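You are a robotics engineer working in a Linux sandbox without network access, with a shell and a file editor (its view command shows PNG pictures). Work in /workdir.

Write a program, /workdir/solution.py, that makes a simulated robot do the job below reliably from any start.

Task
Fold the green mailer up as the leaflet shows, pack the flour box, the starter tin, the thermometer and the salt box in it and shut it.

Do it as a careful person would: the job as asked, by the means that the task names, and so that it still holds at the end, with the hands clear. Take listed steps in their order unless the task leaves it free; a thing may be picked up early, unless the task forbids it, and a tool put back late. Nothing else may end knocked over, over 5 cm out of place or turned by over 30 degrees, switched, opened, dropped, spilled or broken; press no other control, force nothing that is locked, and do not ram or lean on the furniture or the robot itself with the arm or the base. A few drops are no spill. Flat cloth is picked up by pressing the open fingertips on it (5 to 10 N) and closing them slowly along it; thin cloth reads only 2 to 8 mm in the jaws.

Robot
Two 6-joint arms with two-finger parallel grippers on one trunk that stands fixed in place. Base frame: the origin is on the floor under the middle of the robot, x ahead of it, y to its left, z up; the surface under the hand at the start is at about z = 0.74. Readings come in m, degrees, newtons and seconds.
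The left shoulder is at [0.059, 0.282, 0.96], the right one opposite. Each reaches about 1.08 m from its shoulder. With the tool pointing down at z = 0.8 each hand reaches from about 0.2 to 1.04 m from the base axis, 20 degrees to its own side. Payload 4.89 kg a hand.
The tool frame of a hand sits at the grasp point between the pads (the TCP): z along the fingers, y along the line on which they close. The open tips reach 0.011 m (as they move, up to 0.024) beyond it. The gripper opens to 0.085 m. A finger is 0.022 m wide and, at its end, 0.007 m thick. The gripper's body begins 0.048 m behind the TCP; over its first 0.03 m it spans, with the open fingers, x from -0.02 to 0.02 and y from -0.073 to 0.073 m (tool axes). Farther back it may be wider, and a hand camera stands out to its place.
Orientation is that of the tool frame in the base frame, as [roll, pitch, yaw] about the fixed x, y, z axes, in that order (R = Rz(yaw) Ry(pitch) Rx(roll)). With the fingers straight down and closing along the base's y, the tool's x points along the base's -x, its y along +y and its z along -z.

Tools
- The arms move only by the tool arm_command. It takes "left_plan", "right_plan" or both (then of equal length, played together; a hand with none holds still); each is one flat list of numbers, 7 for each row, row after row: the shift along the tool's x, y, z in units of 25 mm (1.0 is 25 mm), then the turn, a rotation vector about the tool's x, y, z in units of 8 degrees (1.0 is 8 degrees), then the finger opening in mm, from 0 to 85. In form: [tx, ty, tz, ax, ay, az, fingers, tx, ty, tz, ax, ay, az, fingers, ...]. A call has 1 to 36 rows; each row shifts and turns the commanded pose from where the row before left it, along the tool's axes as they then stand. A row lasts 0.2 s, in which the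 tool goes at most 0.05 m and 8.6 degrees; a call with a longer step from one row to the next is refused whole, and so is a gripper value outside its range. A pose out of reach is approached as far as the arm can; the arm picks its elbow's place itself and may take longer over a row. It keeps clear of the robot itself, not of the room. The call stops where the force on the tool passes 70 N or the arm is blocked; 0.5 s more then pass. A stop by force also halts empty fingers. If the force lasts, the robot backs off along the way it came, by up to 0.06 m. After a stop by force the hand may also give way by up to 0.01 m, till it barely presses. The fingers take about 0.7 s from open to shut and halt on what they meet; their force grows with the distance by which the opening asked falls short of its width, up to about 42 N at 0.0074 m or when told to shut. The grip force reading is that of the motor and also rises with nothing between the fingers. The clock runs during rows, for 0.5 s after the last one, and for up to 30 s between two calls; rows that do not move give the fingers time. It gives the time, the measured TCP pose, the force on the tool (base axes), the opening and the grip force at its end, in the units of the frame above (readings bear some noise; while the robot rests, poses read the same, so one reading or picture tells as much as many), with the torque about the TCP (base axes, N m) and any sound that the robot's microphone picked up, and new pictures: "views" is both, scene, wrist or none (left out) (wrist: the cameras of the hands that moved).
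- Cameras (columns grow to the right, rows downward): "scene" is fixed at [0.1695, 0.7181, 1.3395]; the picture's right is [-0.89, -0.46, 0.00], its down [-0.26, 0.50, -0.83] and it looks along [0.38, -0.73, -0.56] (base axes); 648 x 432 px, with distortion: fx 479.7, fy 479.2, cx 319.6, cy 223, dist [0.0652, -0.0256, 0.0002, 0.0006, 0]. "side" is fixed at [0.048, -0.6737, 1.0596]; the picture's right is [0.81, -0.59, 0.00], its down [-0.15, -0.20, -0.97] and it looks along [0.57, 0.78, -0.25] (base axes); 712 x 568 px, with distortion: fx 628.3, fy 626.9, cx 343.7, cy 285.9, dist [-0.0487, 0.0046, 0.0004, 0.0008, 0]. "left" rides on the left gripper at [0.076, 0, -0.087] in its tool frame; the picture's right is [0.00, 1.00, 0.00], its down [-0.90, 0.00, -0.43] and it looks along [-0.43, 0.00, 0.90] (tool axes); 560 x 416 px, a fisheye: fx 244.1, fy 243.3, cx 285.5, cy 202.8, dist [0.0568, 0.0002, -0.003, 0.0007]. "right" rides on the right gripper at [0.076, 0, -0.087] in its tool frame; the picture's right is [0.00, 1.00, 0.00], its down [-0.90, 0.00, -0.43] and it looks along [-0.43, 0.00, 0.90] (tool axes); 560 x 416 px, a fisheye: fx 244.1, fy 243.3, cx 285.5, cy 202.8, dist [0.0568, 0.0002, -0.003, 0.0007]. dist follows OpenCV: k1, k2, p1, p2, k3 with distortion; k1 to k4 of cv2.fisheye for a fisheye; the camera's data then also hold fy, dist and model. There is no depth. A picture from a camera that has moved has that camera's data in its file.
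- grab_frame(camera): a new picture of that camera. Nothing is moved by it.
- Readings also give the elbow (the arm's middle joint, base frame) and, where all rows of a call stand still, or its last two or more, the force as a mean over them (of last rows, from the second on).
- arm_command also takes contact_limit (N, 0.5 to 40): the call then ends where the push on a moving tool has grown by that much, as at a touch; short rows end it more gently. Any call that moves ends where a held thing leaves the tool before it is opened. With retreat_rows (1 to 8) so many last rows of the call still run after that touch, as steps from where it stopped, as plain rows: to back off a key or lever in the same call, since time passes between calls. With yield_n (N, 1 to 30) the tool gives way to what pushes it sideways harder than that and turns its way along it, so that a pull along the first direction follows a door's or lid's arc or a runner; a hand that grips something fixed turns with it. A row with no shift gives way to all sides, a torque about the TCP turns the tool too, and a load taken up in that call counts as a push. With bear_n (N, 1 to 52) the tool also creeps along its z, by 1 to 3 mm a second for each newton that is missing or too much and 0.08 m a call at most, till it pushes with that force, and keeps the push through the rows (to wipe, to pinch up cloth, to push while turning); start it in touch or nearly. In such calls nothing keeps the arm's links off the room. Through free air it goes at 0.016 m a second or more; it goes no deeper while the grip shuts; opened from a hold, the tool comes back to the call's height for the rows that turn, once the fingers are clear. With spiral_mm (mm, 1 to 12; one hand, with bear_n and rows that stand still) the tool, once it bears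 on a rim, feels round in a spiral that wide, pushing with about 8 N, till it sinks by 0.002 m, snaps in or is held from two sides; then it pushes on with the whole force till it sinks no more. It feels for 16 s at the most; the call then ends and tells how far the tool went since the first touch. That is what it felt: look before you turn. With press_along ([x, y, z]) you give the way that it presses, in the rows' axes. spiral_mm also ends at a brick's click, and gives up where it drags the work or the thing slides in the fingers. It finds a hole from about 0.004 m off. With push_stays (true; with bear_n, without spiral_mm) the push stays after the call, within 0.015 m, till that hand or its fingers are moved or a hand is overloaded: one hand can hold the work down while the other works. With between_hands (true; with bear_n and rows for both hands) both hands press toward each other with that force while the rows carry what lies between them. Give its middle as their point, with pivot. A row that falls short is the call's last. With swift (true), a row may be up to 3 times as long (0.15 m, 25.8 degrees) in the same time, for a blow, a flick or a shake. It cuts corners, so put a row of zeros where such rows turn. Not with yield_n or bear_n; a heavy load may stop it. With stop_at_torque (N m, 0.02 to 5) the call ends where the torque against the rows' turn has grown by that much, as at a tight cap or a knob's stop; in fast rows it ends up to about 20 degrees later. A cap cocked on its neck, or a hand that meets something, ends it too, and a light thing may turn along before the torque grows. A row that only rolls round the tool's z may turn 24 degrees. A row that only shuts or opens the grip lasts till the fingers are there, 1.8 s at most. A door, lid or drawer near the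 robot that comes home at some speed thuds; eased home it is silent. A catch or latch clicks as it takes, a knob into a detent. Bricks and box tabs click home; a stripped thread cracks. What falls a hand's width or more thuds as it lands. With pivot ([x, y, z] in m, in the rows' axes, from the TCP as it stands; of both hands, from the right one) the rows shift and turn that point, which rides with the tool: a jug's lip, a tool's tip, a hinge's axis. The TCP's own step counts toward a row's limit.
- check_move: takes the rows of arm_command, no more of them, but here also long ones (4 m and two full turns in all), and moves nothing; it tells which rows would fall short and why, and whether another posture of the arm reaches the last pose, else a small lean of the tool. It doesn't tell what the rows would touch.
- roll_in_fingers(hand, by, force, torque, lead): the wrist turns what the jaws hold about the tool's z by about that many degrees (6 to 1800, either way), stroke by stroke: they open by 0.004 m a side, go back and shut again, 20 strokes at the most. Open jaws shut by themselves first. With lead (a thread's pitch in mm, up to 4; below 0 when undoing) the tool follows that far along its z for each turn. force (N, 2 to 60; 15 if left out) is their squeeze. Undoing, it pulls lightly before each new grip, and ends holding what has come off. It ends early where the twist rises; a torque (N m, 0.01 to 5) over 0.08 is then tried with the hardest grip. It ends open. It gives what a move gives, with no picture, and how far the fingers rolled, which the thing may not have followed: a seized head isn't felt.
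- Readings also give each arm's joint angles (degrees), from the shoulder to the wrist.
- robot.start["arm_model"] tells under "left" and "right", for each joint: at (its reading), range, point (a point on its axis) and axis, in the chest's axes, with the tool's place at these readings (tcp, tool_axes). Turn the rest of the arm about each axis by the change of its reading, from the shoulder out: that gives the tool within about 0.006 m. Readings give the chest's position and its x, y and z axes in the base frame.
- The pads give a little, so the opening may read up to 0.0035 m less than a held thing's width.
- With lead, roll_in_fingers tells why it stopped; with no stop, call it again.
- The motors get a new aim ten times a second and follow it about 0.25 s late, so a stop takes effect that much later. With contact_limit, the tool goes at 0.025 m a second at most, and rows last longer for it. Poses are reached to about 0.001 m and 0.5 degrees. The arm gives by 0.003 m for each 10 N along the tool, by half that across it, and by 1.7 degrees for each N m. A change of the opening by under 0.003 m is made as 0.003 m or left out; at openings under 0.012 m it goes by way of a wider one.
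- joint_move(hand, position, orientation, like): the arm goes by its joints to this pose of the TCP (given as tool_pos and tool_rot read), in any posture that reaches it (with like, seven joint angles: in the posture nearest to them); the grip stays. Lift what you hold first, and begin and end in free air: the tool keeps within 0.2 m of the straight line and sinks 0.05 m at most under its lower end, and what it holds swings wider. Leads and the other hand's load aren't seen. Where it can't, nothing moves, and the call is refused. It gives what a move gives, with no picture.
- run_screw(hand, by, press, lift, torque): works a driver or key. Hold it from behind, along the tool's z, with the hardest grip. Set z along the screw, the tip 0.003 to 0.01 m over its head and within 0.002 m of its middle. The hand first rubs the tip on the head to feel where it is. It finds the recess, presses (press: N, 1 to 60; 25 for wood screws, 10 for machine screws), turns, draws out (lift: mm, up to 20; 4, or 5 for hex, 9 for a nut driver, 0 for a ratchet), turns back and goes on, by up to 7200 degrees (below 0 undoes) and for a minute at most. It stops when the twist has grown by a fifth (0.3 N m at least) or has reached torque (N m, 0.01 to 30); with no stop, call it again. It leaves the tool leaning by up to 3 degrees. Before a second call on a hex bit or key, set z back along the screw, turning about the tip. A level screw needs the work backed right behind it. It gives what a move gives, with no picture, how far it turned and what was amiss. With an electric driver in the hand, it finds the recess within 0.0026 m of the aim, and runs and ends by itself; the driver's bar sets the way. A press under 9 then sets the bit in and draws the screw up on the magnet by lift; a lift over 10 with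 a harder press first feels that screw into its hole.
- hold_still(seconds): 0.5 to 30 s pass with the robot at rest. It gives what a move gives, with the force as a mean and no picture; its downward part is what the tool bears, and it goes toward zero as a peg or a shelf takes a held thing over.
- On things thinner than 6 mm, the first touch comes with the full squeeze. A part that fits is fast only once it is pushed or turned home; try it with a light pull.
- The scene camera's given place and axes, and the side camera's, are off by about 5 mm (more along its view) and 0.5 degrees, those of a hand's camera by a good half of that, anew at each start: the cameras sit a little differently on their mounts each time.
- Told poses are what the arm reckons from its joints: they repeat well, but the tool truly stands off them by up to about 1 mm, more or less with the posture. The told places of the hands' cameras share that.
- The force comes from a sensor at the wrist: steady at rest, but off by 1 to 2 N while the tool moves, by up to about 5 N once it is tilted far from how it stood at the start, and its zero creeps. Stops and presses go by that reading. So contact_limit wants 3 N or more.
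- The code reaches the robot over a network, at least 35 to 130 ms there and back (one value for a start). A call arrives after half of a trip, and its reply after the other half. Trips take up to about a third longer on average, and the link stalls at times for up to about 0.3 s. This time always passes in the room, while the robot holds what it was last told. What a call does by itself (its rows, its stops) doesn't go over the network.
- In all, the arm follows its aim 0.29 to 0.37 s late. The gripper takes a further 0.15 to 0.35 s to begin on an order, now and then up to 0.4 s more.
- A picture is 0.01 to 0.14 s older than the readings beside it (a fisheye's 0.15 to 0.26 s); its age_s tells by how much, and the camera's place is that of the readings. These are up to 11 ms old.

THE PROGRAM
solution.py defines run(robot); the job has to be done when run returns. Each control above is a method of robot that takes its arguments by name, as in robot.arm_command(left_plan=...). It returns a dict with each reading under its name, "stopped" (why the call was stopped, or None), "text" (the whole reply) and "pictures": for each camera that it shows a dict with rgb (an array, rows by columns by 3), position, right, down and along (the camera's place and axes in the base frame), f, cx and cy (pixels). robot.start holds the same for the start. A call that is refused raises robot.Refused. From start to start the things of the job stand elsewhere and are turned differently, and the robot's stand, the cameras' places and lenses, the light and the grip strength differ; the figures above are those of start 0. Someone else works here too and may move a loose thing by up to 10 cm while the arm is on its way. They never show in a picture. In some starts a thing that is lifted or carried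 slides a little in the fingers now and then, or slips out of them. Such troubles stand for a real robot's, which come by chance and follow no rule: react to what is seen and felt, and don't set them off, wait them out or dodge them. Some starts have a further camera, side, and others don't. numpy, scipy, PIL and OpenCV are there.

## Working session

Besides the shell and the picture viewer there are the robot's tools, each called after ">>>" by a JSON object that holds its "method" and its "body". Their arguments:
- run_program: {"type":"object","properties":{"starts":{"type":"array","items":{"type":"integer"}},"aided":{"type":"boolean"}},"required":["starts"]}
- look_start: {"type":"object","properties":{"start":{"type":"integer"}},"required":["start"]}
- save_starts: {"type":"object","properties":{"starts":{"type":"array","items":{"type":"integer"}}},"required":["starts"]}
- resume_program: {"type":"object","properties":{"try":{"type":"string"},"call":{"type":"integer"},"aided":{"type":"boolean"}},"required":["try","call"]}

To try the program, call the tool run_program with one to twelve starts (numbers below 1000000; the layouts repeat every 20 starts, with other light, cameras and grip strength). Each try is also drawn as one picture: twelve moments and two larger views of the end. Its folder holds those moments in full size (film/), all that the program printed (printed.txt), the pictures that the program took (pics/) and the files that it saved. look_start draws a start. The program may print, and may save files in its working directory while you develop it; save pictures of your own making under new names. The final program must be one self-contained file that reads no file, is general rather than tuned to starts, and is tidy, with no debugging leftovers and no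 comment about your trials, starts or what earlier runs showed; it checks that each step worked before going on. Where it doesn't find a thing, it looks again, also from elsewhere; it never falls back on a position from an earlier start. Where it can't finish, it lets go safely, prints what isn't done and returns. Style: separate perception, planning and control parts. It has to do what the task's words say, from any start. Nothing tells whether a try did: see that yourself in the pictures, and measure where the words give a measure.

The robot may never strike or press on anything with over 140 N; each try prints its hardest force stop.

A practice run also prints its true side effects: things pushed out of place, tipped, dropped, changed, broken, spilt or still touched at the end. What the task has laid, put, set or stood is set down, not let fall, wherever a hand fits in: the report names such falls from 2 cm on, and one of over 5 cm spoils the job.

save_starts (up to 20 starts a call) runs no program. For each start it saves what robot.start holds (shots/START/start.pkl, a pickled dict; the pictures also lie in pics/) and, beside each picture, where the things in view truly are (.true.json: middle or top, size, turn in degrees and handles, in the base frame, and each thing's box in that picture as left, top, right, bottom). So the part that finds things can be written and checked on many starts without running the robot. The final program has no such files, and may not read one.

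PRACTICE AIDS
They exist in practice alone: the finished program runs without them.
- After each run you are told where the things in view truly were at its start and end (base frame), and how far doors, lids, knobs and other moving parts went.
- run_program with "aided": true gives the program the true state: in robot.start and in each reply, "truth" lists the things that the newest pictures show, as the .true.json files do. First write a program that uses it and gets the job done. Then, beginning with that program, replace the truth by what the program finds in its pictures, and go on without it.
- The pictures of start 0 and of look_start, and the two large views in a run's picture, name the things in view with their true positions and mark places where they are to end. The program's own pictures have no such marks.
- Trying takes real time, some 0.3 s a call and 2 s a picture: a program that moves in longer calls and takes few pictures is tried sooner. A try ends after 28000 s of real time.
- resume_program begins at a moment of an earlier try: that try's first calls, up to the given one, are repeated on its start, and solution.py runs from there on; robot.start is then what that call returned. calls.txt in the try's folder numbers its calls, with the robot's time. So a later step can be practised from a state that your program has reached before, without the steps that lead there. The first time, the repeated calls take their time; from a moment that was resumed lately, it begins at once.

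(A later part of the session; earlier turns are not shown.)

```bash
cd /workdir && cat src/control.py
```

```text
# ---------------------------------------------------------------- control

class Failed(Exception):
    """A step did not go as planned."""


# A thing in a hand, and the pose in the base frame in which it was taken.
Load = namedtuple('Load', 'side item taken')


class Hands:
    """Moves the arms through poses in the base frame and reads their sensors."""

    def __init__(self, robot):
        self.robot, self.reply = robot, robot.start
        self.aim = {side: self.pose(side) for side in HAND}
        self.eyes = {side: Eye(robot.start['pictures'][hand]) for side, hand in HAND.items()}
        self.bearing, self.load, self.clicks = None, None, 0

    def call(self, tool, **arguments):
        try:
            self.reply = getattr(self.robot, tool)(**arguments)
        except self.robot.Refused as refusal:
            raise Failed(f'the robot refused a move: {refusal}')
        self.clicks += sum(line.count('click') for line in self.reply['text'].splitlines() if line.startswith('heard'))

    def pose(self, side):
        position, angles, opening = (self.reply[f'{HAND[side]}_{name}'] for name in ('tool_pos', 'tool_rot', 'opening'))
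        return V(*position) * 1000, Rotation.from_euler('xyz', angles, degrees=True).as_matrix(), min(opening * 1000, 85)

    def force(self, side):
        return V(*self.reply[f'{HAND[side]}_contact_force'])

    def grips(self, side, width, tolerance):
        return abs(self.pose(side)[2] - width) < tolerance and self.reply[f'{HAND[side]}_gripper_force'] > 6

    def rest(self, seconds=0.5):
        self.call('hold_still', seconds=seconds)

    def adopt(self, side):
        """Takes the measured pose for the commanded one."""
        self.aim[side] = *self.pose(side)[:2], self.aim[side][2]

    def settle(self):
        """Lets the free hands come to rest, and takes up any drift between their commanded and measured poses."""
        self.rest()
        for side in HAND:
            if side != self.bearing and max(separation(self.aim[side], self.pose(side)) / (2.2, 1.5)) > 1:
                self.adopt(side)

    def view(self, side, picture=None):
        picture = picture or self.robot.grab_frame(camera=HAND[side])['pictures'][HAND[side]]
        return View(picture, self.eyes[side], self.pose(side), self.pose(-side))

    def plans(self, paths):
        """The arguments that ask the robot for these paths."""
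        def rows(path):
            return [float(number) for (p, R, _), (q, Q, gap) in zip(path, path[1:])
                    for number in (*((q - p) @ R / 25), *(rotation_vector(R.T @ Q) / 8), np.clip(gap, 0, 85))]
        return {f'{HAND[side]}_plan': rows([self.aim[side], *path]) for side, path in paths.items()}

    def reaches(self, side, path):
        return 'short' not in self.robot.check_move(**self.plans({side: path}))['text']

    def move(self, paths, step=40, **options):
        """Takes each hand through its list of poses, in time with the other; tells whether a touch ended the move."""
        paths = in_rows(self.aim, paths, step)
        for _ in range(40):
            before = dict(self.aim)
            self.call('arm_command', **self.plans({side: path[:36] for side, path in paths.items()}), **options)
            self.aim.update({side: path[:36][-1] for side, path in paths.items()})
            stop, short = self.reply['stopped'], 'out of reach' in self.reply['text']
            for side in HAND if stop else paths if short else ():
                self.adopt(side)
            if self.load and not self.grips(self.load.side, self.load.item.width, 4):
                self.load = None
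                raise Failed('the thing left the fingers')
            if short:
                raise Failed('a pose is out of reach')
            if stop and 'left the tool' not in stop:
                if 'contact_limit' in options:
                    return True
                raise Failed(f'the arm was stopped: {stop}')
            paths = {side: path[int(re.search(r'row (\d+)', stop)[1]) - 1 if stop else 36:] for side, path in paths.items()}
            if not all(paths.values()):
                return False
            if stop:
                held = {side: [before[side]] for side in HAND if side not in paths and side != self.bearing}
                paths = in_rows(self.aim, {**held, **paths}, step)
        raise Failed('the arm keeps being stopped')

    def bear(self, side, force):
        """Presses straight down from where the hand is, and keeps that up until the hand is moved."""
        self.call('arm_command', **self.plans({side: [self.aim[side]] * 6}), bear_n=force, push_stays=True,
                  press_along=(-self.aim[side][1][2]).tolist())
        self.adopt(side)
        self.bearing = side
        if self.force(side)[2] < 0.6 * force:
            raise Failed('the hold did not take')


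class Job:
    """The steps of the task. The lead hand is the one on whose side the lid lies nearer to the robot."""

    def __init__(self, robot):
        self.hands, self.mailer = Hands(robot), Mailer(560, 0, 0)
        self.lead, self.views, self.things, self.pinching, self.taken_over_wall, self.done = 1, [], {}, set(), set(), set()

    # ---- moving about

    def move(self, paths, **options):
        return self.hands.move({side: [self.mailer.to_base(pose) for pose in path] for side, path in paths.items()}, **options)

    def go(self, side, *poses, **options):
        return self.move({side: poses}, **options)

    def aim(self, side):
        return self.mailer.from_base(self.hands.aim[side])

    def force(self, side):
        return self.hands.force(side) @ self.mailer.axes

    def approach(self, side, *poses):
        self.go(side, beside(side, poses[0]), *poses)

    def lower(self, side, pose, limit=6):
        if self.go(side, pose, contact_limit=limit):
            raise Failed('something is in the way')

    def withdraw(self, side):
        """Draws a hand that is still at work back along its fingers."""
        pose = self.aim(side)
        if self.hands.bearing == side:
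            self.go(side, shifted(pose, z=12), step=4)
            self.hands.bearing = None
        elif side in self.pinching:
            self.go(side, *pause(opened(pose, 26)))
            self.pinching.remove(side)
        pose = self.aim(side)
        if pose[0][2] < 130:
            try:
                self.go(side, backed(pose, min(130 - pose[0][2], 90) / max(-pose[1][2, 2], 0.7)))
            except Failed:
                self.go(side, shifted(self.aim(side), z=60))

    def park(self):
        for side in sorted(HAND, key=lambda side: side == self.hands.bearing or side in self.pinching):
            self.withdraw(side)
        paths = {side: [beside(side, self.aim(side)), look_pose(side, self.mailer.place['yaw'])] for side in HAND}
        if self.hands.load:
            side = self.hands.load.side
            paths[side][1] = opened(paths[side][1], self.aim(side)[2])
        self.move({side: path for side, path in paths.items() if max(separation(self.aim(side), path[-1])) > 4}
                  or {self.lead: [self.aim(self.lead)]})
        self.hands.settle()

    # ---- looking

    def find_mailer(self):
        """Finds the flat blank, and from views of it the errors of the cameras' mounts."""
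        views = [self.hands.view(side, self.hands.reply['pictures'][hand]) for side, hand in HAND.items()]
        self.seek(views)
        for _ in range(3):
            self.lead = 1 if self.mailer.place['yaw'] >= 0 else -1
            self.look()
            felt_at = self.mailer.origin
            self.feel_height(-self.lead)
            self.look()
            for view in self.views:
                view.eye.table_colour = table_colour(view, self.mailer)
            views = [self.hands.view(side, view.picture) for side, view in zip(HAND, self.views)]
            for side in HAND:
                self.go(side, overhead_pose(side))
                self.hands.settle()
                views.append(self.hands.view(side))
                self.park()
            if min(fit(views, self.mailer, cameras=True)) > 0.4 and np.linalg.norm(self.mailer.origin - felt_at) < 25:
                self.note_things(views)
                return self.look()
            for eye in self.hands.eyes.values():
                eye.error[:] = 0
        raise Failed('the views of the blank do not agree')

    def feel_height(self, side):
        """Learns the table's height by touching the flat blank."""
        pose = at_front_edge(side, (80, CARD), (80, CARD))
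        self.approach(side, shifted(pose, z=70), shifted(pose, z=25))
        unloaded = self.force(side)[2]
        if not self.go(side, shifted(pose, z=-15), contact_limit=4):
            raise Failed('the blank was not felt')
        self.mailer.place['z'] += self.aim(side)[0][2] - pose[0][2] + (self.force(side)[2] - unloaded) / STIFFNESS

    def seek(self, views):
        """Searches the table for the mailer, in these views and if need be from other places."""
        for x in (None, 450, 650):
            if x:
                self.hands.move({side: [(V(x, side * 220, TABLE + 320), attitude(0, 15), 85)] for side in HAND})
                self.hands.settle()
                views = [self.hands.view(side) for side in HAND]
            self.mailer.place.update(x=560, y=0, yaw=0)
            search(views, self.mailer, 260, 64)
            if max(fit(views, self.mailer)) > 0.35:
                return
        raise Failed('the mailer is not to be seen')

    def look(self, *doubts):
        """Takes the hands clear and brings the mailer's place and angles up to date.

        Each doubt is a list of the ways in which some creases may stand.
        """
        for _ in range(3):
            self.park()
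            self.views = [self.hands.view(side) for side in HAND]
            before = self.mailer.origin
            if locate(self.views, self.mailer, doubts) < 0.3:
                self.seek(self.views)
            elif np.linalg.norm(self.mailer.origin - before) < 25:
                return
        raise Failed('the mailer does not look as it should')

    def last_view(self, side):
        return self.views[list(HAND).index(side)]

    def sight(self, view, item, around, span):
        """The item's place and turn in the mailer's frame, sought round a point in that frame; or None."""
        found = find_item(view, item, self.mailer.origin + self.mailer.axes @ around + UP * item.height, span)
        return found and Sighting((found.centre - self.mailer.origin) @ self.mailer.axes, found.yaw - self.mailer.place['yaw'])

    def scan(self, view, item, side):
        """Like sight, for all of the table that lies on this side of the mailer."""
        return self.sight(view, item, V(620 - self.mailer.place['x'], side * 330, 0) @ self.mailer.axes, (320, 240))

    def note_things(self, views):
        for item in ITEMS:
            for view in views:
                found = view.eye is self.hands.eyes[item.side] and self.scan(view, item, item.side)
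                if found:
                    self.things[item.name] = self.mailer.origin + self.mailer.axes @ found.centre

    def check_place(self, side):
        """Makes sure, through this hand's camera, that the mailer is still where it was."""
        self.hands.rest()
        if displaced(self.last_view(side), self.hands.view(side), self.mailer):
            raise Failed('the mailer has been moved')

    # ---- holding

    def press(self, side, pose, force):
        self.approach(side, shifted(pose, z=80), shifted(pose, z=30))
        self.lower(side, shifted(pose, z=5))
        self.hands.bear(side, force)

    def pinch(self, side, pose):
        self.approach(side, backed(pose, 130), backed(pose, 45))
        self.lower(side, pose)
        self.pinching.add(side)
        self.go(side, *pause(opened(pose, 0)) * 2)
        if not self.hands.grips(side, CARD, 2):
            raise Failed('the front wall is not in the jaws')
        self.check_place(-side)

    def fold(self, side, stroke, **angles):
        self.approach(side, *stroke.push)
        self.hands.rest(stroke.dwell)
        self.mailer.angles.update(angles)
        self.go(side, *stroke.leave)

    # ---- folding

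    def crease_front(self, push):
        side = -self.lead
        self.press(self.lead, base_hold(), 34)
        self.check_place(side)
        start = at_front_edge(side, (-7, 0), (-12, 1.3))
        self.go(side, shifted(start, -20, 20 * side, 70), *pause(shifted(start, z=8)))
        self.go(side, start, step=3)
        self.hands.rest()
        unloaded, depth = self.force(side)[0], EDGE_GIVE
        while True:
            self.go(side, edge_push(side, depth), step=2)
            missing = push - (unloaded - self.force(side)[0])
            if missing < 0.7:
                break
            depth += max((missing + 0.3) / STIFFNESS, 0.7)
            if depth > 16:
                raise Failed('the edge of the front wall was not felt')
        handover, lift, way_out = scoop_path(side, depth)
        self.go(side, *handover, step=1.5)
        self.go(side, *lift)
        self.mailer.angles['front'] = 34
        self.go(side, *way_out)

    def crease_back(self):
        holder = self.lead
        self.press(holder, back_hold(holder), 22)
        self.check_place(-holder)
        self.fold(-holder, base_stroke(-holder, self.mailer.angles['front']), base=45, back=45)
        self.withdraw(holder)
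        self.hands.settle()
        self.mailer.angles.update(base=0, back=38)
        self.go(holder, *base_down(holder))

    def raise_wall(self, wall, plan):
        self.press(-self.lead, flap_hold(-self.lead), 34)
        self.check_place(self.lead)
        self.fold(self.lead, plan(self.lead, self.mailer.angles[wall]),
                  **{wall: 95}, **{f'{hand} {wall} ear': -38 for hand in HAND.values()})

    def slide_into_reach(self):
        """Takes the mailer by its front wall and slides it to where both hands can get round it."""
        self.note_things(self.views)
        goal = handier_place(self.mailer, list(self.things.values()))
        if goal is not None:
            side, grip = -self.lead, wall_grip(-self.lead, 0)
            self.pinch(side, opened(grip, 44))
            now = [self.mailer.place[key] for key in ('x', 'y', 'yaw')]
            self.hands.move({side: [Mailer(*place).to_base(grip) for place in np.linspace(now, goal, 16)[1:]]})
            self.mailer.place.update(zip(('x', 'y', 'yaw'), goal))
        self.done.add('slide')

    def fold_ears(self, side):
        self.pinch(-side, wall_grip(-side, 44))
        for wall in ('back', 'front'):
            name = f'{HAND[side]} {wall} ear'
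            if self.mailer.angles[name] < 60:
                self.fold(side, ear_stroke(side, wall), **{name: 80})

    def right_back_wall(self):
        self.pinch(-self.lead, wall_grip(-self.lead, 44))
        self.fold(self.lead, upright_stroke(self.lead, self.mailer.angles['back']), back=91)

    def get_under_side_flap(self, side):
        """Tips the mailer by its front wall for as long as the other hand takes to get under the flap."""
        *way_in, under = under_side_flap(side)
        self.approach(side, way_in[0])
        self.move({-side: [wall_grip(-side, 0, roll) for roll in (5, 10, 14)], side: way_in})
        blocked = self.go(side, under, step=3, contact_limit=4)
        if blocked:
            self.go(side, way_in[-1])
        self.go(-side, *(wall_grip(-side, 0, roll) for roll in (10, 5, 0)))
        if blocked:
            raise Failed('the side flap did not come up')

    def roll_side_wall(self, side):
        outer = self.mailer.angles[f'{HAND[side]} outer']
        self.pinch(-side, wall_grip(-side, 44))
        if outer < 25:
            self.get_under_side_flap(side)
            self.go(side, *side_wall_path(side))
        else:
            self.fold(side, top_strip_stroke(side, outer))
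            self.go(side, *sprung_wall_path(side))
        self.go(side, astride_side_wall(side, 42, 22), step=5)
        self.latch_side_wall(side)

    def latch_side_wall(self, side):
        """Squeezes the rolled wall flat, hooks its tabs in their slots and presses on its top till they click."""
        self.hands.clicks = 0
        self.pinching.add(side)
        for _ in range(3):
            self.go(side, *squeeze_path(side))
            if self.hands.grips(side, 10, 3):
                break
        else:
            raise Failed('the side wall does not fold flat')
        shut = self.aim(side)
        self.go(side, shifted(shut, z=-18), step=2)
        self.go(side, shifted(shut, z=-10), *pause(opened(shifted(shut, z=-10), 30)))
        self.pinching.remove(side)
        self.mailer.angles.update({name: 90 for name in BUILT if name.startswith(HAND[side])})
        self.go(side, backed(opened(shut, 30), 60), *pause(shifted(on_side_wall(side, -7), z=20)) * 2)
        for x in (-7, -28, 14):
            top = on_side_wall(side, x)
            self.go(side, shifted(top, z=6))
            self.go(side, shifted(top, z=-16), *pause(shifted(top, z=-16)), shifted(top, z=6), step=2)
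            if self.hands.clicks >= 2:
                return

    def fold_wing(self, side):
        self.pinch(-side, high_grip(-side, 26))
        self.fold(side, wing_stroke(side), **{f'{HAND[side]} wing': 100})

    def hold_rim(self):
        self.press(-self.lead, rim_hold(-self.lead), 32)
        self.check_place(self.lead)

    def crease_lid(self):
        down, crease = lid_down(self.lead, self.mailer.angles['lid'], self.mailer.angles['tuck'])
        self.hold_rim()
        self.approach(self.lead, *down)
        self.go(self.lead, *crease, step=7)
        self.mailer.angles.update(lid=48, tuck=58)

    def tuck_in(self):
        start, *path = tuck_path(self.lead, self.mailer.angles['lid'], self.mailer.angles['tuck'])
        self.hold_rim()
        self.approach(self.lead, start)
        self.go(self.lead, *path, step=6)
        self.mailer.angles.update(lid=71, tuck=102)

    def press_lid_home(self):
        side = self.lead
        self.approach(side, shifted(on_lid(side), z=55))
        self.check_place(-side)
        self.go(side, shifted(on_lid(side), z=-4), step=5)
        self.hands.rest(10)
        self.mailer.angles.update(front=90, lid=90, tuck=90)
        self.go(side, shifted(on_lid(side), z=8), step=6)

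    # ---- packing

    def sightings(self, side, item):
        """Looks for the item on this hand's side of the table, from one place after another."""
        view = self.last_view(side)
        for spot in (None, (50, 290), (50, 370), (-70, 330), (150, 330), (50, 460)):
            if spot:
                self.go(side, (V(spot[0], side * spot[1], 260), attitude(0, 20), 85))
                self.hands.rest()
                view = self.hands.view(side)
            found = self.scan(view, item, side)
            if found:
                yield found, view

    def grasp(self, side, view, item, found):
        """Of the (yaw, lean) of the hand that take the item and that the arm reaches, the roomiest; or None."""
        period = 30 if item.round else 90 if item.length == item.width else 180
        yaws = np.arange((0 if item.round else found.yaw + 150) % period - 150, 151, period)

        def cost(way):
            yaw, lean = way
            room = self.mailer.origin + finger_room(item, found.centre, yaw) @ self.mailer.axes.T
            free = min(clearance(shifted(pick_pose(item, found.centre, *way), z=z), self.mailer) for z in (0, 55, 110))
            return clutter(view, room) + max(0, 25 - free) / 40 + (yaw / 400) ** 2 + 0.7 * (lean != PACKING_LEAN)

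        for way in sorted(((yaw, lean) for yaw in yaws for lean in (PACKING_LEAN, 0)), key=cost):
            pose = pick_pose(item, found.centre, *way)
            if self.hands.reaches(side, [self.mailer.to_base(shifted(pose, x, 0, z)) for x, z in ((0, 110), (-5, 0))]):
                return way
        return None

    def close_in(self, side, item, found, view):
        """Comes down over a sighting, looking again on the way; gives the grasp, or None if the item can't be had there."""
        way = self.grasp(side, view, item, found)
        if not way:
            return None
        for height, span in ((110, 25), (55, 8)):
            self.go(side, shifted(pick_pose(item, found.centre, *way), z=height))
            self.hands.rest()
            view = self.hands.view(side)
            found = self.sight(view, item, found.centre, span)
            if found and height > 100:
                way = self.grasp(side, view, item, found)
            if not (found and way):
                self.go(side, shifted(self.aim(side), z=200 - height))
                return None
        return pick_pose(item, found.centre, *way)

    def pick(self, side, item):
        """Takes the item from this hand's side of the table; tells whether it was there."""
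        pose = next(filter(None, (self.close_in(side, item, *sighting) for sighting in self.sightings(side, item))), None)
        if not pose:
            return False
        self.go(side, shifted(pose, z=30))
        self.lower(side, pose)
        self.go(side, *pause(opened(pose, item.width - 5)) * 2)
        if not self.hands.grips(side, item.width, 4):
            self.go(side, *pause(pose))
            raise Failed(f'the {item.name} is not in the jaws')
        self.hands.load = Load(side, item, self.hands.aim[side])
        self.go(side, *carry_path(side, self.aim(side), place_pose(item)))
        return True

    def set_down(self, pose):
        """Lowers the load toward this pose until it touches, and lets go of it."""
        side, item, _ = self.hands.load
        if not self.go(side, shifted(pose, z=-22), contact_limit=3) or self.aim(side)[0][2] > pose[0][2] + 17:
            raise Failed(f'the {item.name} does not come to rest where it should')
        self.hands.load = None
        self.go(side, *pause(opened(self.aim(side), item.width + 5)) * 2)
        self.go(side, shifted(self.aim(side), z=90))

    def pack(self, item):
        if not self.hands.load and not self.pick(item.side, item):
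            if item.name in self.taken_over_wall:
                return self.done.add(item.name)
            if not self.pick(-item.side, item):
                raise Failed(f'the {item.name} is not to be seen within reach')
        side, place = self.hands.load.side, place_pose(item)
        self.go(side, by_wall(side, place, 66))
        self.check_place(-side)
        self.taken_over_wall.add(item.name)
        self.go(side, by_wall(side, place, 106), shifted(place, z=106 - place[0][2]), shifted(place, z=30))
        self.set_down(place)
        self.done.add(item.name)

    def give_up(self):
        """Puts back what a hand still holds and takes both hands clear."""
        if self.hands.load:
            with suppress(Failed):
                taken = self.mailer.from_base(self.hands.load.taken)
                self.approach(self.hands.load.side, shifted(taken, z=110), shifted(taken, z=25))
                self.set_down(taken)
        for side in HAND:
            with suppress(Failed):
                self.withdraw(side)
        with suppress(Failed):
            self.park()

    # ---- the order of things

    def achieve(self, goal, done, action, *doubts):
        """Repeats an action, each time followed by a look, until its goal is reached."""
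        trouble = None
        for _ in range(4):
            if done():
                return
            try:
                trouble = action()
            except Failed as failure:
                trouble = failure
            self.look(*doubts)
        if not done():
            raise Failed(f'could not {goal}' + (f' ({trouble})' if trouble else ''))

    def bend(self, creases, least, action, *doubts):
        self.achieve(f'fold the {" and the ".join(creases)}', lambda: all(self.mailer.angles[name] >= least for name in creases),
                     action, *doubts)

    def build(self):
        def stands(name, low=0, high=110):
            return [{name: angle} for angle in range(low, high, 5)]

        pushes = iter((11.5, 12.5, 13.5, 14.5))
        self.bend(['front'], 20, lambda: self.crease_front(next(pushes)), stands('front'))
        tipped = [{'base': base, 'back': angle} for angle in range(0, 70, 5) for base in (0, angle)]
        self.achieve('crease the back wall', lambda: self.mailer.angles['back'] >= 22 and self.mailer.angles['base'] < 5,
                     self.crease_back, tipped, stands('front'))
        self.bend(['back'], 84, lambda: self.raise_wall('back', back_stroke), stands('back'))
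        self.bend(['front'], 80, lambda: self.raise_wall('front', front_stroke), stands('front'))
        self.achieve('slide the mailer into reach', lambda: 'slide' in self.done, self.slide_into_reach)
        for side in (self.lead, -self.lead):
            ears = [f'{HAND[side]} {wall} ear' for wall in ('back', 'front')]
            self.bend(ears, 60, lambda: self.fold_ears(side), stands('back', 70), *([{ear: -38}, {ear: 80}] for ear in ears))
        self.bend(['back'], 86, self.right_back_wall, stands('back', 70))
        for side in (self.lead, -self.lead):
            outer, top, inner = (f'{HAND[side]} {name}' for name in ('outer', 'top', 'inner'))
            curls = [{outer: a, top: b, inner: c} for a in range(0, 71, 10) for b, c in ((0, 0), (40, 10), (40, 60))]
            self.bend([outer], 85, lambda: self.roll_side_wall(side), curls)
        self.mailer.angles['back'] = 90

    def fill(self):
        for item in ITEMS:
            self.achieve(f'pack the {item.name}', lambda: item.name in self.done, lambda: self.pack(item))

    def close(self):
        for side in (self.lead, -self.lead):
            wing = f'{HAND[side]} wing'
            self.bend([wing], 80, lambda: self.fold_wing(side), [{wing: angle} for angle in range(0, 71, 10)])
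        ajar = [{'lid': lid, 'tuck': tuck} for lid in range(0, 57, 8) for tuck in (0, 30, 60)]
        ajar += [{'lid': lid, 'tuck': 175 - lid} for lid in (64, 72, 80)]
        self.bend(['tuck'], 40, self.crease_lid, ajar)
        self.bend(['lid'], 61, self.tuck_in, ajar)
        self.bend(['lid'], 84, lambda: self.press_lid_home() if self.mailer.angles['lid'] >= 61 else self.tuck_in(), ajar)


def run(robot):
    job = Job(robot)
    stages = {'find the mailer': job.find_mailer, 'fold it up': job.build, 'pack it': job.fill, 'shut it': job.close}
    for index, stage in enumerate(stages.values()):
        try:
            stage()
        except Failed as failure:
            print(f'Stopped: {failure}. Not done: {", ".join(list(stages)[index:])}.')
            return job.give_up()
    print('The mailer is folded, packed and shut.')
```

```bash
cd /workdir && cat src/geo.py src/see.py
```

```text
"""Folds the green mailer, packs the four things in it and shuts it.

Lengths are in millimetres and angles in degrees. A pose is (TCP, rotation, opening). A side is 1 (left) or -1 (right).
The mailer's frame has its origin on the table under the middle of the base, x toward the lid and z up.
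"""
import copy
import re
from collections import namedtuple
from contextlib import suppress

import cv2
import numpy as np
from scipy.spatial import cKDTree
from scipy.spatial.transform import Rotation

HAND = {1: 'left', -1: 'right'}
UP = np.array([0.0, 0.0, 1.0])
TABLE = 740.0


# ---------------------------------------------------------------- geometry

def V(*values):
    return np.array(values, float)


def unit(v):
    return np.asarray(v, float) / np.linalg.norm(v)


def sin(degrees):
    return np.sin(np.radians(degrees))


def cos(degrees):
    return np.cos(np.radians(degrees))


def turn(*vector):
    """Rotation matrix of a rotation vector in degrees."""
    return cv2.Rodrigues(np.radians(V(*vector)))[0]


def rotation_vector(R):
    return Rotation.from_matrix(R).as_rotvec(degrees=True)


def attitude(spin=0, lean_x=0, lean_y=0):
    """Fingers down, spun about the vertical, then with the wrist leaning toward +x and +y."""
    return turn(-lean_y, lean_x, 0) @ turn(0, 0, spin) @ np.diag([-1.0, 1.0, -1.0])


def tip_length(gap):
    """How far the fingertips reach beyond the TCP at this opening."""
    return np.sqrt(57.5 ** 2 - (gap / 2 - 6) ** 2) - 33


def tip_at(point, R, gap, x=0, y=0):
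    """Pose (TCP, rotation, opening) that puts the point (x, y) of the fingertips' plane at `point`."""
    return np.asarray(point, float) - R @ V(x, y, tip_length(gap)), R, gap


def shifted(pose, x=0, y=0, z=0):
    return pose[0] + V(x, y, z), pose[1], pose[2]


def backed(pose, distance):
    """The pose drawn back along the fingers."""
    return pose[0] - pose[1][:, 2] * distance, pose[1], pose[2]


def opened(pose, gap):
    return pose[0], pose[1], gap


def separation(a, b):
    """The distance and the angle between two poses."""
    return V(np.linalg.norm(b[0] - a[0]), np.linalg.norm(rotation_vector(a[1].T @ b[1])))


def outline_points(polygon, spacing):
    polygon = np.asarray(polygon, float)
    return np.vstack([np.linspace(a, b, int(np.linalg.norm(b - a) / spacing) + 2)[:-1]
                      for a, b in zip(polygon, np.roll(polygon, -1, 0))])


def finger_parts(gap, side):
    """Surface points of one finger, of its outer link and of its inner link, in the tool frame."""
    g, z = gap / 2, tip_length(gap)
    knuckle = np.interp(gap, [0, 85], [61, 73])
    parts = [(11, 1.5, [(g, z), (g + 7, z), (g + 7, z - 6), (g + 14, z - 12), (g + 14, z - 37), (g, z - 37)]),
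             (14, 4, [(g, z - 37), (g + 14, z - 30), (g + 31, z - 48), (knuckle, -62), (knuckle - 5, -80), (35, -85)]),
             (19, 4, [(g + 2, z - 42), (g + 12, z - 42), (19, -77), (7, -77)])]
    return [np.vstack([np.c_[np.full(len(p), x), side * p[:, 0], p[:, 1]] for x in (-half, 0, half)])
            for half, spacing, polygon in parts for p in [outline_points(polygon, spacing)]]


def finger_points(gap, sides=(1, -1)):
    return np.vstack([part for side in sides for part in finger_parts(gap, side)])


def body_points():
    """Surface points of the gripper's body, the wrist and the camera in the tool frame."""
    ring = np.array([(cos(a), sin(a)) for a in range(0, 360, 15)])
    shells = [(28, -66), (38, -78)] + [(40, z) for z in range(-90, -150, -12)] + [(45, z) for z in range(-150, -300, -15)]
    camera = [(x, y, z) for x in (45, 70, 95) for y in (-22, 0, 22) for z in (-80, -100, -120)]
    plug = [(-65, y, z) for y in (-15, 15) for z in (-75, -105)]
    palm = [(x, y, -48) for x in (-20, 20) for y in (-26, 0, 26)]
    return np.vstack([np.c_[r * ring, np.full(len(ring), z)] for r, z in shells] + [camera, plug, palm])


BODY = body_points()


def hand_points(pose):
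    p, R, gap = pose
    return p + np.vstack([finger_points(gap), BODY]) @ R.T


CARD = 3.0


def mailer_panels():
    """name: (parent, point of the crease, direction away from the crease, outline), as the blank lies flat."""
    def box(x0, x1, y0, y1):
        return [(x0, y0), (x1, y0), (x1, y1), (x0, y1)]
    notch = [(-112.5 + 10.7 * sin(a), 11 * cos(a)) for a in range(0, 181, 30)]
    tuck = [(217.5, 77.5)] + [(248 + 21.5 * sin(a), 56 + 21.5 * cos(a)) for a in range(0, 91, 15)]
    ear = [(58, 92), (58, 136), (62, 140), (94.5, 140), (108.5, 117), (110.2, 92)]
    wing = [(115, 82.5), (116.3, 92), (119.5, 99), (127, 108.3), (137.5, 117.6), (160, 131.3), (193.8, 131.3), (212, 82.5)]
    panels = {
        'base': (None, (54.3, 0), (-1, 0), box(-54.3, 54.3, -94, 94)),
        'front': ('base', (-54.3, 0), (-1, 0), [(-54.3, -92), (-54.3, 92), (-112.5, 92)] + notch + [(-112.5, -92)]),
        'back': ('base', (54.3, 0), (1, 0), box(54.3, 112.5, -92, 92)),
        'lid': ('back', (112.5, 0), (1, 0), box(112.5, 217.5, -82.5, 82.5)),
        'tuck': ('lid', (217.5, 0), (1, 0), tuck + [(x, -y) for x, y in tuck[::-1]])}
    for side, tag in HAND.items():
        for name, parent, y, outline in (
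                ('front ear', 'front', 92, [(-x, y) for x, y in ear]),
                ('back ear', 'back', 92, ear),
                ('wing', 'lid', 82.5, wing),
                ('outer', 'base', 94, box(-55.3, 55.3, 94, 152.7)),
                ('top', tag + ' outer', 151.2, box(-51.5, 51.5, 151.2, 158.7)),
                ('inner', tag + ' top', 158.7, [(-51, 158.7), (51, 158.7), (48.4, 214.5), (-48.4, 214.5)])):
            panels[f'{tag} {name}'] = (parent, (0, side * y), (0, side), [(a, side * b) for a, b in outline])
    return panels


PANELS = mailer_panels()
BUILT = {'front': 90, 'back': 90, **{f'{tag} {name}': 90 for tag in HAND.values()
                                     for name in ('front ear', 'back ear', 'outer', 'top', 'inner')}}

# Each thing goes into the mailer on its `side`, `offset` from the middle and `level` above the base.
# `tilt` leans the hand away from the side wall while it sets the thing down.
Item = namedtuple('Item', 'name colour length width height round side offset level tilt')
ITEMS = (Item('flour box', 'blue', 70, 46, 17, False, 1, 33, 0, 7),
         Item('starter tin', 'white', 51, 51, 18, True, 1, 36, 17, 4),
         Item('thermometer', 'red', 48, 48, 17, False, -1, 32, 0, 7),
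         Item('salt box', 'white', 55, 38, 17, False, -1, 32, 17, 0))


def panel_frames(angles):
    """For each panel, the (R, t) that takes a point of the flat blank to its place in the mailer's frame."""
    frames = {None: (np.eye(3), np.zeros(3))}
    for name, (parent, crease, away, _) in PANELS.items():
        R, t = frames[parent]
        if angles.get(name):
            fold, crease = turn(*(V(away[1], -away[0], 0) * angles[name])), V(*crease, CARD / 2)
            R, t = R @ fold, t + R @ (crease - fold @ crease)
        frames[name] = R, t
    return frames


def on_panel(name, angles, flat):
    R, t = panel_frames(angles)[name]
    return np.asarray(flat, float) @ R.T + t


def within(polygon, points):
    """Which of the 2-D points lie inside the polygon."""
    a = np.asarray(polygon, float)
    b = np.roll(a, -1, 0)
    x, y = points[:, :1], points[:, 1:2]
    crossing = (a[:, 1] > y) != (b[:, 1] > y)
    return (crossing & (x < a[:, 0] + (y - a[:, 1]) * (b[:, 0] - a[:, 0]) / (b[:, 1] - a[:, 1] + 1e-9))).sum(1) % 2 == 1


def behind(names, angles, spot, R, gap=0, side=0, extra=0):
    """Pose in which a finger (side 0: both), aimed at this spot of the flat blank, just touches the panels' outside."""
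    names = [names] if isinstance(names, str) else names
    Q, t = panel_frames(angles)[names[0]]
    pose = tip_at(Q @ V(*spot, 0) + t, R, gap, y=side * (gap / 2 + 3.5))
    fingers = finger_points(gap, (side,) if side else (1, -1))
    flat = (pose[0] + fingers @ R.T - t) @ Q
    depth = flat[np.any([within(PANELS[name][3], flat) for name in names], 0), 2]
    return pose[0] - Q[:, 2] * ((depth.max() if len(depth) else 0) - extra), R, gap


# ---------------------------------------------------------------- perception

class Mailer:
    """Where the mailer is taken to be, and how far each crease is folded."""

    def __init__(self, x, y, yaw):
        self.place = {'x': x, 'y': y, 'z': TABLE, 'yaw': yaw}
        self.angles = dict.fromkeys(PANELS, 0.0)

    @property
    def origin(self):
        return V(self.place['x'], self.place['y'], self.place['z'])

    @property
    def axes(self):
        return turn(0, 0, self.place['yaw'])

    def to_base(self, pose):
        return self.origin + self.axes @ pose[0], self.axes @ pose[1], pose[2]

    def from_base(self, pose):
        return (pose[0] - self.origin) @ self.axes, self.axes.T @ pose[1], pose[2]

    def frames(self):
        """Rotations and shifts, panel by panel, from the flat blank to the base frame."""
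        frames, axes = panel_frames(self.angles), self.axes
        return (axes @ np.array([frames[name][0] for name in PANELS]),
                self.origin + np.array([frames[name][1] for name in PANELS]) @ axes.T)

    def carry(self, panels, flat):
        """Base-frame places of points of the flat blank, each on the panel with that index."""
        R, t = self.frames()
        return np.einsum('nij,nj->ni', R[panels], flat) + t[panels]


def border_table():
    """Points round all panels: the panel's index, the point, and the way along the border."""
    borders = [outline_points(outline, 5) for *_, outline in PANELS.values()]
    along = np.vstack([np.roll(border, -1, 0) - border for border in borders])
    panels = np.concatenate([np.full(len(border), i) for i, border in enumerate(borders)])
    return panels, np.vstack(borders), along


BORDER = border_table()


class Eye:
    """What has been learnt of one hand's camera: the table's colour in it, and how far its mount is off."""

    def __init__(self, picture):
        pixels = picture['rgb'][20:220, 120:440].reshape(-1, 3).astype(float)
        wood = (pixels[:, 0] > pixels[:, 1]) & (pixels[:, 1] > 1.08 * pixels[:, 2])
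        self.table_colour = np.median(pixels[wood] if wood.any() else pixels, 0)
        self.error = np.zeros(6)


class View:
    """One picture of a hand's camera, with colours measured against the table's."""

    def __init__(self, picture, eye, pose, other_hand):
        self.eye, self.picture = eye, picture
        self.position = np.asarray(picture['position'], float) * 1000
        self.axes = np.array([picture['right'], picture['down'], picture['along']], float)
        self.colour = (cv2.GaussianBlur(picture['rgb'].astype(np.float32), (0, 0), 0.7) + 3) / np.float32(eye.table_colour + 3)
        self.open = self.unhidden(pose, other_hand)
        green_over_red, blue_over_green = hues(self.colour)
        self.green = (green_over_red > 0.3) & (blue_over_green < 0.22)
        self.vote = np.where(self.green, 1, -1) * self.open

    def unhidden(self, own_hand, other_hand):
        """Pixels that lie in the lens's circle and are covered by neither hand."""
        mask = np.zeros(self.colour.shape[:2], np.uint8)
        cv2.circle(mask, (round(self.picture['cx']), round(self.picture['cy'])), 272, 1, -1)
        for (p, R, gap), body in ((own_hand, BODY[(np.hypot(*BODY[:, :2].T) < 39) & (BODY[:, 2] < -60)]), (other_hand, BODY)):
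            for part in [body] + [part for side in HAND for part in finger_parts(gap, side)]:
                cv2.fillConvexPoly(mask, cv2.convexHull(np.int32(self.project(p + part @ R.T))), 0)
        return cv2.erode(mask, np.ones((13, 13), np.uint8), borderValue=0) > 0

    def project(self, points):
        error, picture = self.eye.error, self.picture
        local = ((points - self.position) @ self.axes.T - error[:3]) @ turn(*error[3:])
        radius = np.hypot(local[..., 0], local[..., 1]) + 1e-9
        angle = np.minimum(np.arctan2(radius, local[..., 2]), 1.7)
        bent = angle * np.polyval([*picture['dist'][::-1], 1], angle ** 2)
        return local[..., :2] * (bent / radius)[..., None] * (picture['f'], picture['fy']) + (picture['cx'], picture['cy'])

    def visible_border(self, mailer):
        """The border points on those faces of the panels that are turned to the camera."""
        panels, points, _ = BORDER
        R, t = mailer.frames()
        inner_face = np.einsum('ni,ni->n', self.position - t, R[:, :, 2]) > CARD / 2
        return np.c_[points, CARD * inner_face[panels]]

    def cover(self, mailer):
        """The pixels that the mailer would fill."""
        panels = BORDER[0]
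        pixels = np.int32(16 * self.project(mailer.carry(panels, self.visible_border(mailer))))
        mask = np.zeros(self.colour.shape[:2], np.uint8)
        for i in range(len(PANELS)):
            cv2.fillPoly(mask, [pixels[panels == i]], 1, shift=4)
        return mask

    def from_above(self, centre, span, step=1.0):
        """Colours and visibility of a level square round a point; columns run along x, rows along y."""
        offsets = np.arange(-span, span + 1, step)
        pixels = self.project(centre + np.dstack([*np.meshgrid(offsets, offsets), np.zeros((len(offsets),) * 2)]))
        return sample(self.colour, pixels), sample(self.open, pixels) > 0.99


def hues(colour):
    """How much greener than red, and bluer than green, a colour is than the table's."""
    logs = np.log(np.maximum(colour, 1e-3))
    return logs[..., 1] - logs[..., 0], logs[..., 2] - logs[..., 1]


def sample(image, pixels):
    """Interpolated values of the image at a 2-D array of pixels; zero outside it."""
    return cv2.remap(np.float32(image), np.float32(pixels), None, cv2.INTER_LINEAR)


def silhouette_edges(view, mailer, reach):
    """Matches points of the mailer's silhouette with the nearest end of the green across it.

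    Gives their panels, places on the blank, normals in the picture and matched pixels, and how many were sought.
    """
    panels, _, along = BORDER
    flat = view.visible_border(mailer) + np.c_[along / 2, np.zeros(len(along))]
    pixels = view.project(mailer.carry(panels, flat))
    tangent = view.project(mailer.carry(panels, flat + np.c_[along / 10, np.zeros(len(along))])) - pixels
    normal = tangent[:, ::-1] * (1, -1) / (np.linalg.norm(tangent, axis=1, keepdims=True) + 1e-9)

    def across(image, distances):
        return sample(image, pixels[:, None] + normal[:, None] * np.asarray(distances, float)[:, None])

    covered = across(view.cover(mailer), (-5, -2.5, 2.5, 5))
    balance = covered @ (1, 1, -1, -1)
    normal *= np.where(balance < 0, -1, 1)[:, None]
    sought = (np.abs(balance) > 1.9) & (across(view.open, (-3, 0, 3)).min(1) > 0.99)
    distances = np.arange(-reach - 3, reach + 3.1, 0.5)
    greenness = across(view.colour[..., 1] - view.colour[..., 0], distances)
    green, clear = across(view.green, distances) > 0.5, across(view.open, distances) > 0.99
    fall = greenness[:, :-2] - greenness[:, 2:]
    before, peak, after = fall[:, 4:-6], fall[:, 5:-5], fall[:, 6:-4]
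    edge = (peak > before) & (peak >= after) & (peak > 0.012) & green[:, 1:-11] & ~green[:, 11:-1] & clear[:, 11:-1]
    nearest = np.argmax(edge * peak / (1 + np.abs(distances[6:-6]) / 3), 1)
    rows = np.flatnonzero(sought & edge.any(1))
    before, peak, after = (values[rows, nearest[rows]] for values in (before, peak, after))
    offset = distances[6:-6][nearest[rows]] + 0.25 * (after - before) / (2 * peak - before - after)
    return panels[rows], flat[rows], normal[rows], pixels[rows] + normal[rows] * offset[:, None], sought.sum()


def fit(views, mailer, creases=(), cameras=False, reaches=(16, 10, 6, 4, 3, 3)):
    """Moves the mailer's place, these creases and perhaps the cameras' mounts till its silhouette fits the views.

    Gives, for each view, the share of the silhouette that then lies on an edge of the green.
    """
    unknowns = [(mailer.place, 'x', 30), (mailer.place, 'y', 30), (mailer.place, 'yaw', 15)]
    unknowns += [(mailer.angles, name, 6) for name in creases]
    if cameras:
        unknowns += [(eye.error, i, 2.5 if i < 3 else 0.3) for eye in {view.eye for view in views} for i in range(6)]
    spread = np.array([sigma for *_, sigma in unknowns])
    moved = np.zeros(len(unknowns))
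    for reach in reaches:
        edges = [silhouette_edges(view, mailer, reach) for view in views]

        def misses():
            return np.concatenate([np.sum((view.project(mailer.carry(panels, flat)) - pixels) * normal, 1)
                                   for view, (panels, flat, normal, pixels, _) in zip(views, edges)])

        miss, slopes = misses(), []
        for holder, key, _ in unknowns:
            holder[key] += 0.05
            slopes.append((misses() - miss) / 0.05)
            holder[key] -= 0.05
        slopes, step = np.array(slopes).T, np.zeros(len(unknowns))
        for _ in range(5):
            weighted = slopes.T / (1 + ((miss + slopes @ step) / (reach / 3)) ** 2)
            step = -np.linalg.solve(weighted @ slopes + np.diag(spread ** -2.0), weighted @ miss + moved / spread ** 2)
        for (holder, key, _), change in zip(unknowns, step):
            holder[key] += change
        moved += step
    close = np.split(np.abs(misses()) < 1.5, np.cumsum([len(edge[0]) for edge in edges]))
    return [hits.sum() / max(edge[-1], 20) for hits, edge in zip(close, edges)]


def search(views, mailer, span, swing):
    """Puts the mailer, folded as it is, where most of it falls on green, within this distance and turn of its place."""
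    panels, points, _ = BORDER
    middles = np.array([points[panels == i].mean(0) for i in range(len(PANELS))])
    inner = np.c_[0.85 * points + 0.15 * middles[panels], np.full(len(points), CARD / 2)]
    shape = ((mailer.carry(panels, inner) - mailer.origin) @ mailer.axes)[::7]
    votes = [cv2.GaussianBlur(np.float32(view.vote), (0, 0), 3) for view in views]
    for span, swing, steps in ((span, swing, round(span / 9) + 1), (18, 7, 7)):
        offsets = np.linspace(-span, span, steps)
        places = mailer.origin + np.array([(x, y, 0) for x in offsets for y in offsets])
        yaws = mailer.place['yaw'] + np.linspace(-swing, swing, max(round(swing / 4), 5))
        scores = [sum(sample(vote, view.project(places[:, None] + shape @ turn(0, 0, yaw).T)).sum(1)
                      for view, vote in zip(views, votes)) for yaw in yaws]
        best_yaw, best_place = np.unravel_index(np.argmax(scores), np.shape(scores))
        mailer.place.update(x=places[best_place, 0], y=places[best_place, 1], yaw=yaws[best_yaw])


def agreement(views, mailer):
    """Green pixels less other pixels in the area that the mailer would fill."""
    return sum(np.sum(view.vote * view.cover(mailer)) for view in views)


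def choose(views, mailer, choices):
    """Folds some creases in that one of these ways which agrees best with the views; in doubt, they stay as they are."""
    choices, scores = [{name: mailer.angles[name] for name in choices[0]}, *choices], []
    for angles in choices:
        mailer.angles.update(angles)
        scores.append(agreement(views, mailer) - 60 * (angles != choices[0]))
    mailer.angles.update(choices[int(np.argmax(scores))])


def loose_creases(mailer):
    """The creases whose angles can be measured. One that stands at exactly 90 degrees is locked."""
    angles = mailer.angles
    hidden = ('ear', 'wing') if angles['lid'] > 20 else ('ear',)
    return [name for name, angle in angles.items()
            if angle != 90 and (angle > 10 and not name.endswith(hidden) or name == 'lid' and angles['back'] == 90)]


def locate(views, mailer, doubts):
    """Brings the mailer's place and angles into line with the views, and tells how well they then fit."""
    def refined(trial):
        fit(views, trial, reaches=(16, 10, 6))
        for choices in doubts:
            choose(views, trial, choices)
        return np.mean(fit(views, trial, loose_creases(trial))), trial

    def after_search():
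        trial = copy.deepcopy(mailer)
        search(views, trial, 130, 36)
        return refined(trial)

    support, best = refined(copy.deepcopy(mailer))
    if support < 0.6:
        support, best = max((support, best), after_search(), key=lambda result: result[0])
    mailer.place, mailer.angles = best.place, best.angles
    return support


def displaced(earlier, view, mailer):
    """Whether the view shows the mailer clearly elsewhere than an earlier view of the same camera did."""
    then, now = copy.deepcopy(mailer), copy.deepcopy(mailer)
    fit([earlier], then)
    if fit([view], now)[0] < 0.4:
        search([view], now, 130, 36)
        fit([view], now)
    shift = np.linalg.norm(now.origin - then.origin) + 1.5 * abs(now.place['yaw'] - then.place['yaw'])
    return shift > 7 and agreement([view], now) > 1.03 * agreement([view], then)


def table_colour(view, mailer):
    """The usual colour in the picture at some distance round the flat blank."""
    cover = view.cover(mailer)
    ring = cv2.dilate(cover, np.ones((51, 51), np.uint8)) > cv2.dilate(cover, np.ones((21, 21), np.uint8))
    return np.median(view.picture['rgb'][ring & view.open], 0)


Sighting = namedtuple('Sighting', 'centre yaw')


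def item_mask(colour, item):
    green_over_red, blue_over_green = hues(colour)
    if item.colour == 'blue':
        return (green_over_red > 0.18) & (blue_over_green > np.maximum(0.27, green_over_red - 0.2))
    if item.colour == 'red':
        return green_over_red < -0.22
    table = cv2.medianBlur(np.uint8(np.clip(colour[..., 2] * 100, 0, 255)), 121) / 100
    return (colour[..., 2] > 1.2 * table) & (blue_over_green > 0.05) & (np.abs(green_over_red - 0.05) < 0.25)


def patches(mask):
    """Convex hulls of the mask's patches, each alone and joined with its close neighbours."""
    for bridge in (5, 25):
        count, labels, boxes, _ = cv2.connectedComponentsWithStats(cv2.dilate(mask, np.ones((bridge, bridge), np.uint8)))
        for label, (x, y, width, height, _) in list(enumerate(boxes))[1:count]:
            window = np.s_[y:y + height, x:x + width]
            yield cv2.convexHull(cv2.findNonZero(mask[window] * (labels[window] == label))) + np.int32((x, y))


def find_item(view, item, around, span):
    """Where the item stands, if its top lies within this (x, y) distance of a point at the top's height; else None."""
    half = np.max(span) + 60
    colour, seen = view.from_above(around, half)
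    mask = cv2.medianBlur(np.uint8(item_mask(colour, item) & seen), 3)
    best, least = None, 15
    for hull in patches(mask):
        middle, (length, width), yaw = cv2.minAreaRect(hull)
        filled = cv2.contourArea(hull) / max(length * width, 1)
        middle = around[:2] - half + middle
        if item.colour != 'white':
            flank = (view.position[:2] - middle) * item.height / 2 / (view.position[2] - around[2])
            middle -= flank / 2
            length, width = (length, width) - np.abs(flank @ turn(0, 0, yaw)[:2, :2])
        if length < width:
            length, width, yaw = width, length, yaw + 90
        misfit = abs(length - item.length) + abs(width - item.width) + 35 * abs(filled - (0.8 if item.round else 0.94))
        ring = V(*middle, around[2]) + [(item.length / 2 + 25) * V(cos(a), sin(a), 0) for a in range(0, 360, 10)]
        if misfit < least and np.all(np.abs(middle - around[:2]) <= span) and clutter(view, ring) < 0.6:
            best, least = Sighting(V(*middle, around[2] - item.height), yaw), misfit
    return best


def clutter(view, points):
    """The share of these points, taken level with the things' tops, at which the view doesn't show bare table."""
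    green_over_red, blue_over_green = hues(sample(view.colour, view.project(points)[None]))
    return np.mean((np.abs(green_over_red) > 0.15) | (np.abs(blue_over_green) > 0.1))
```

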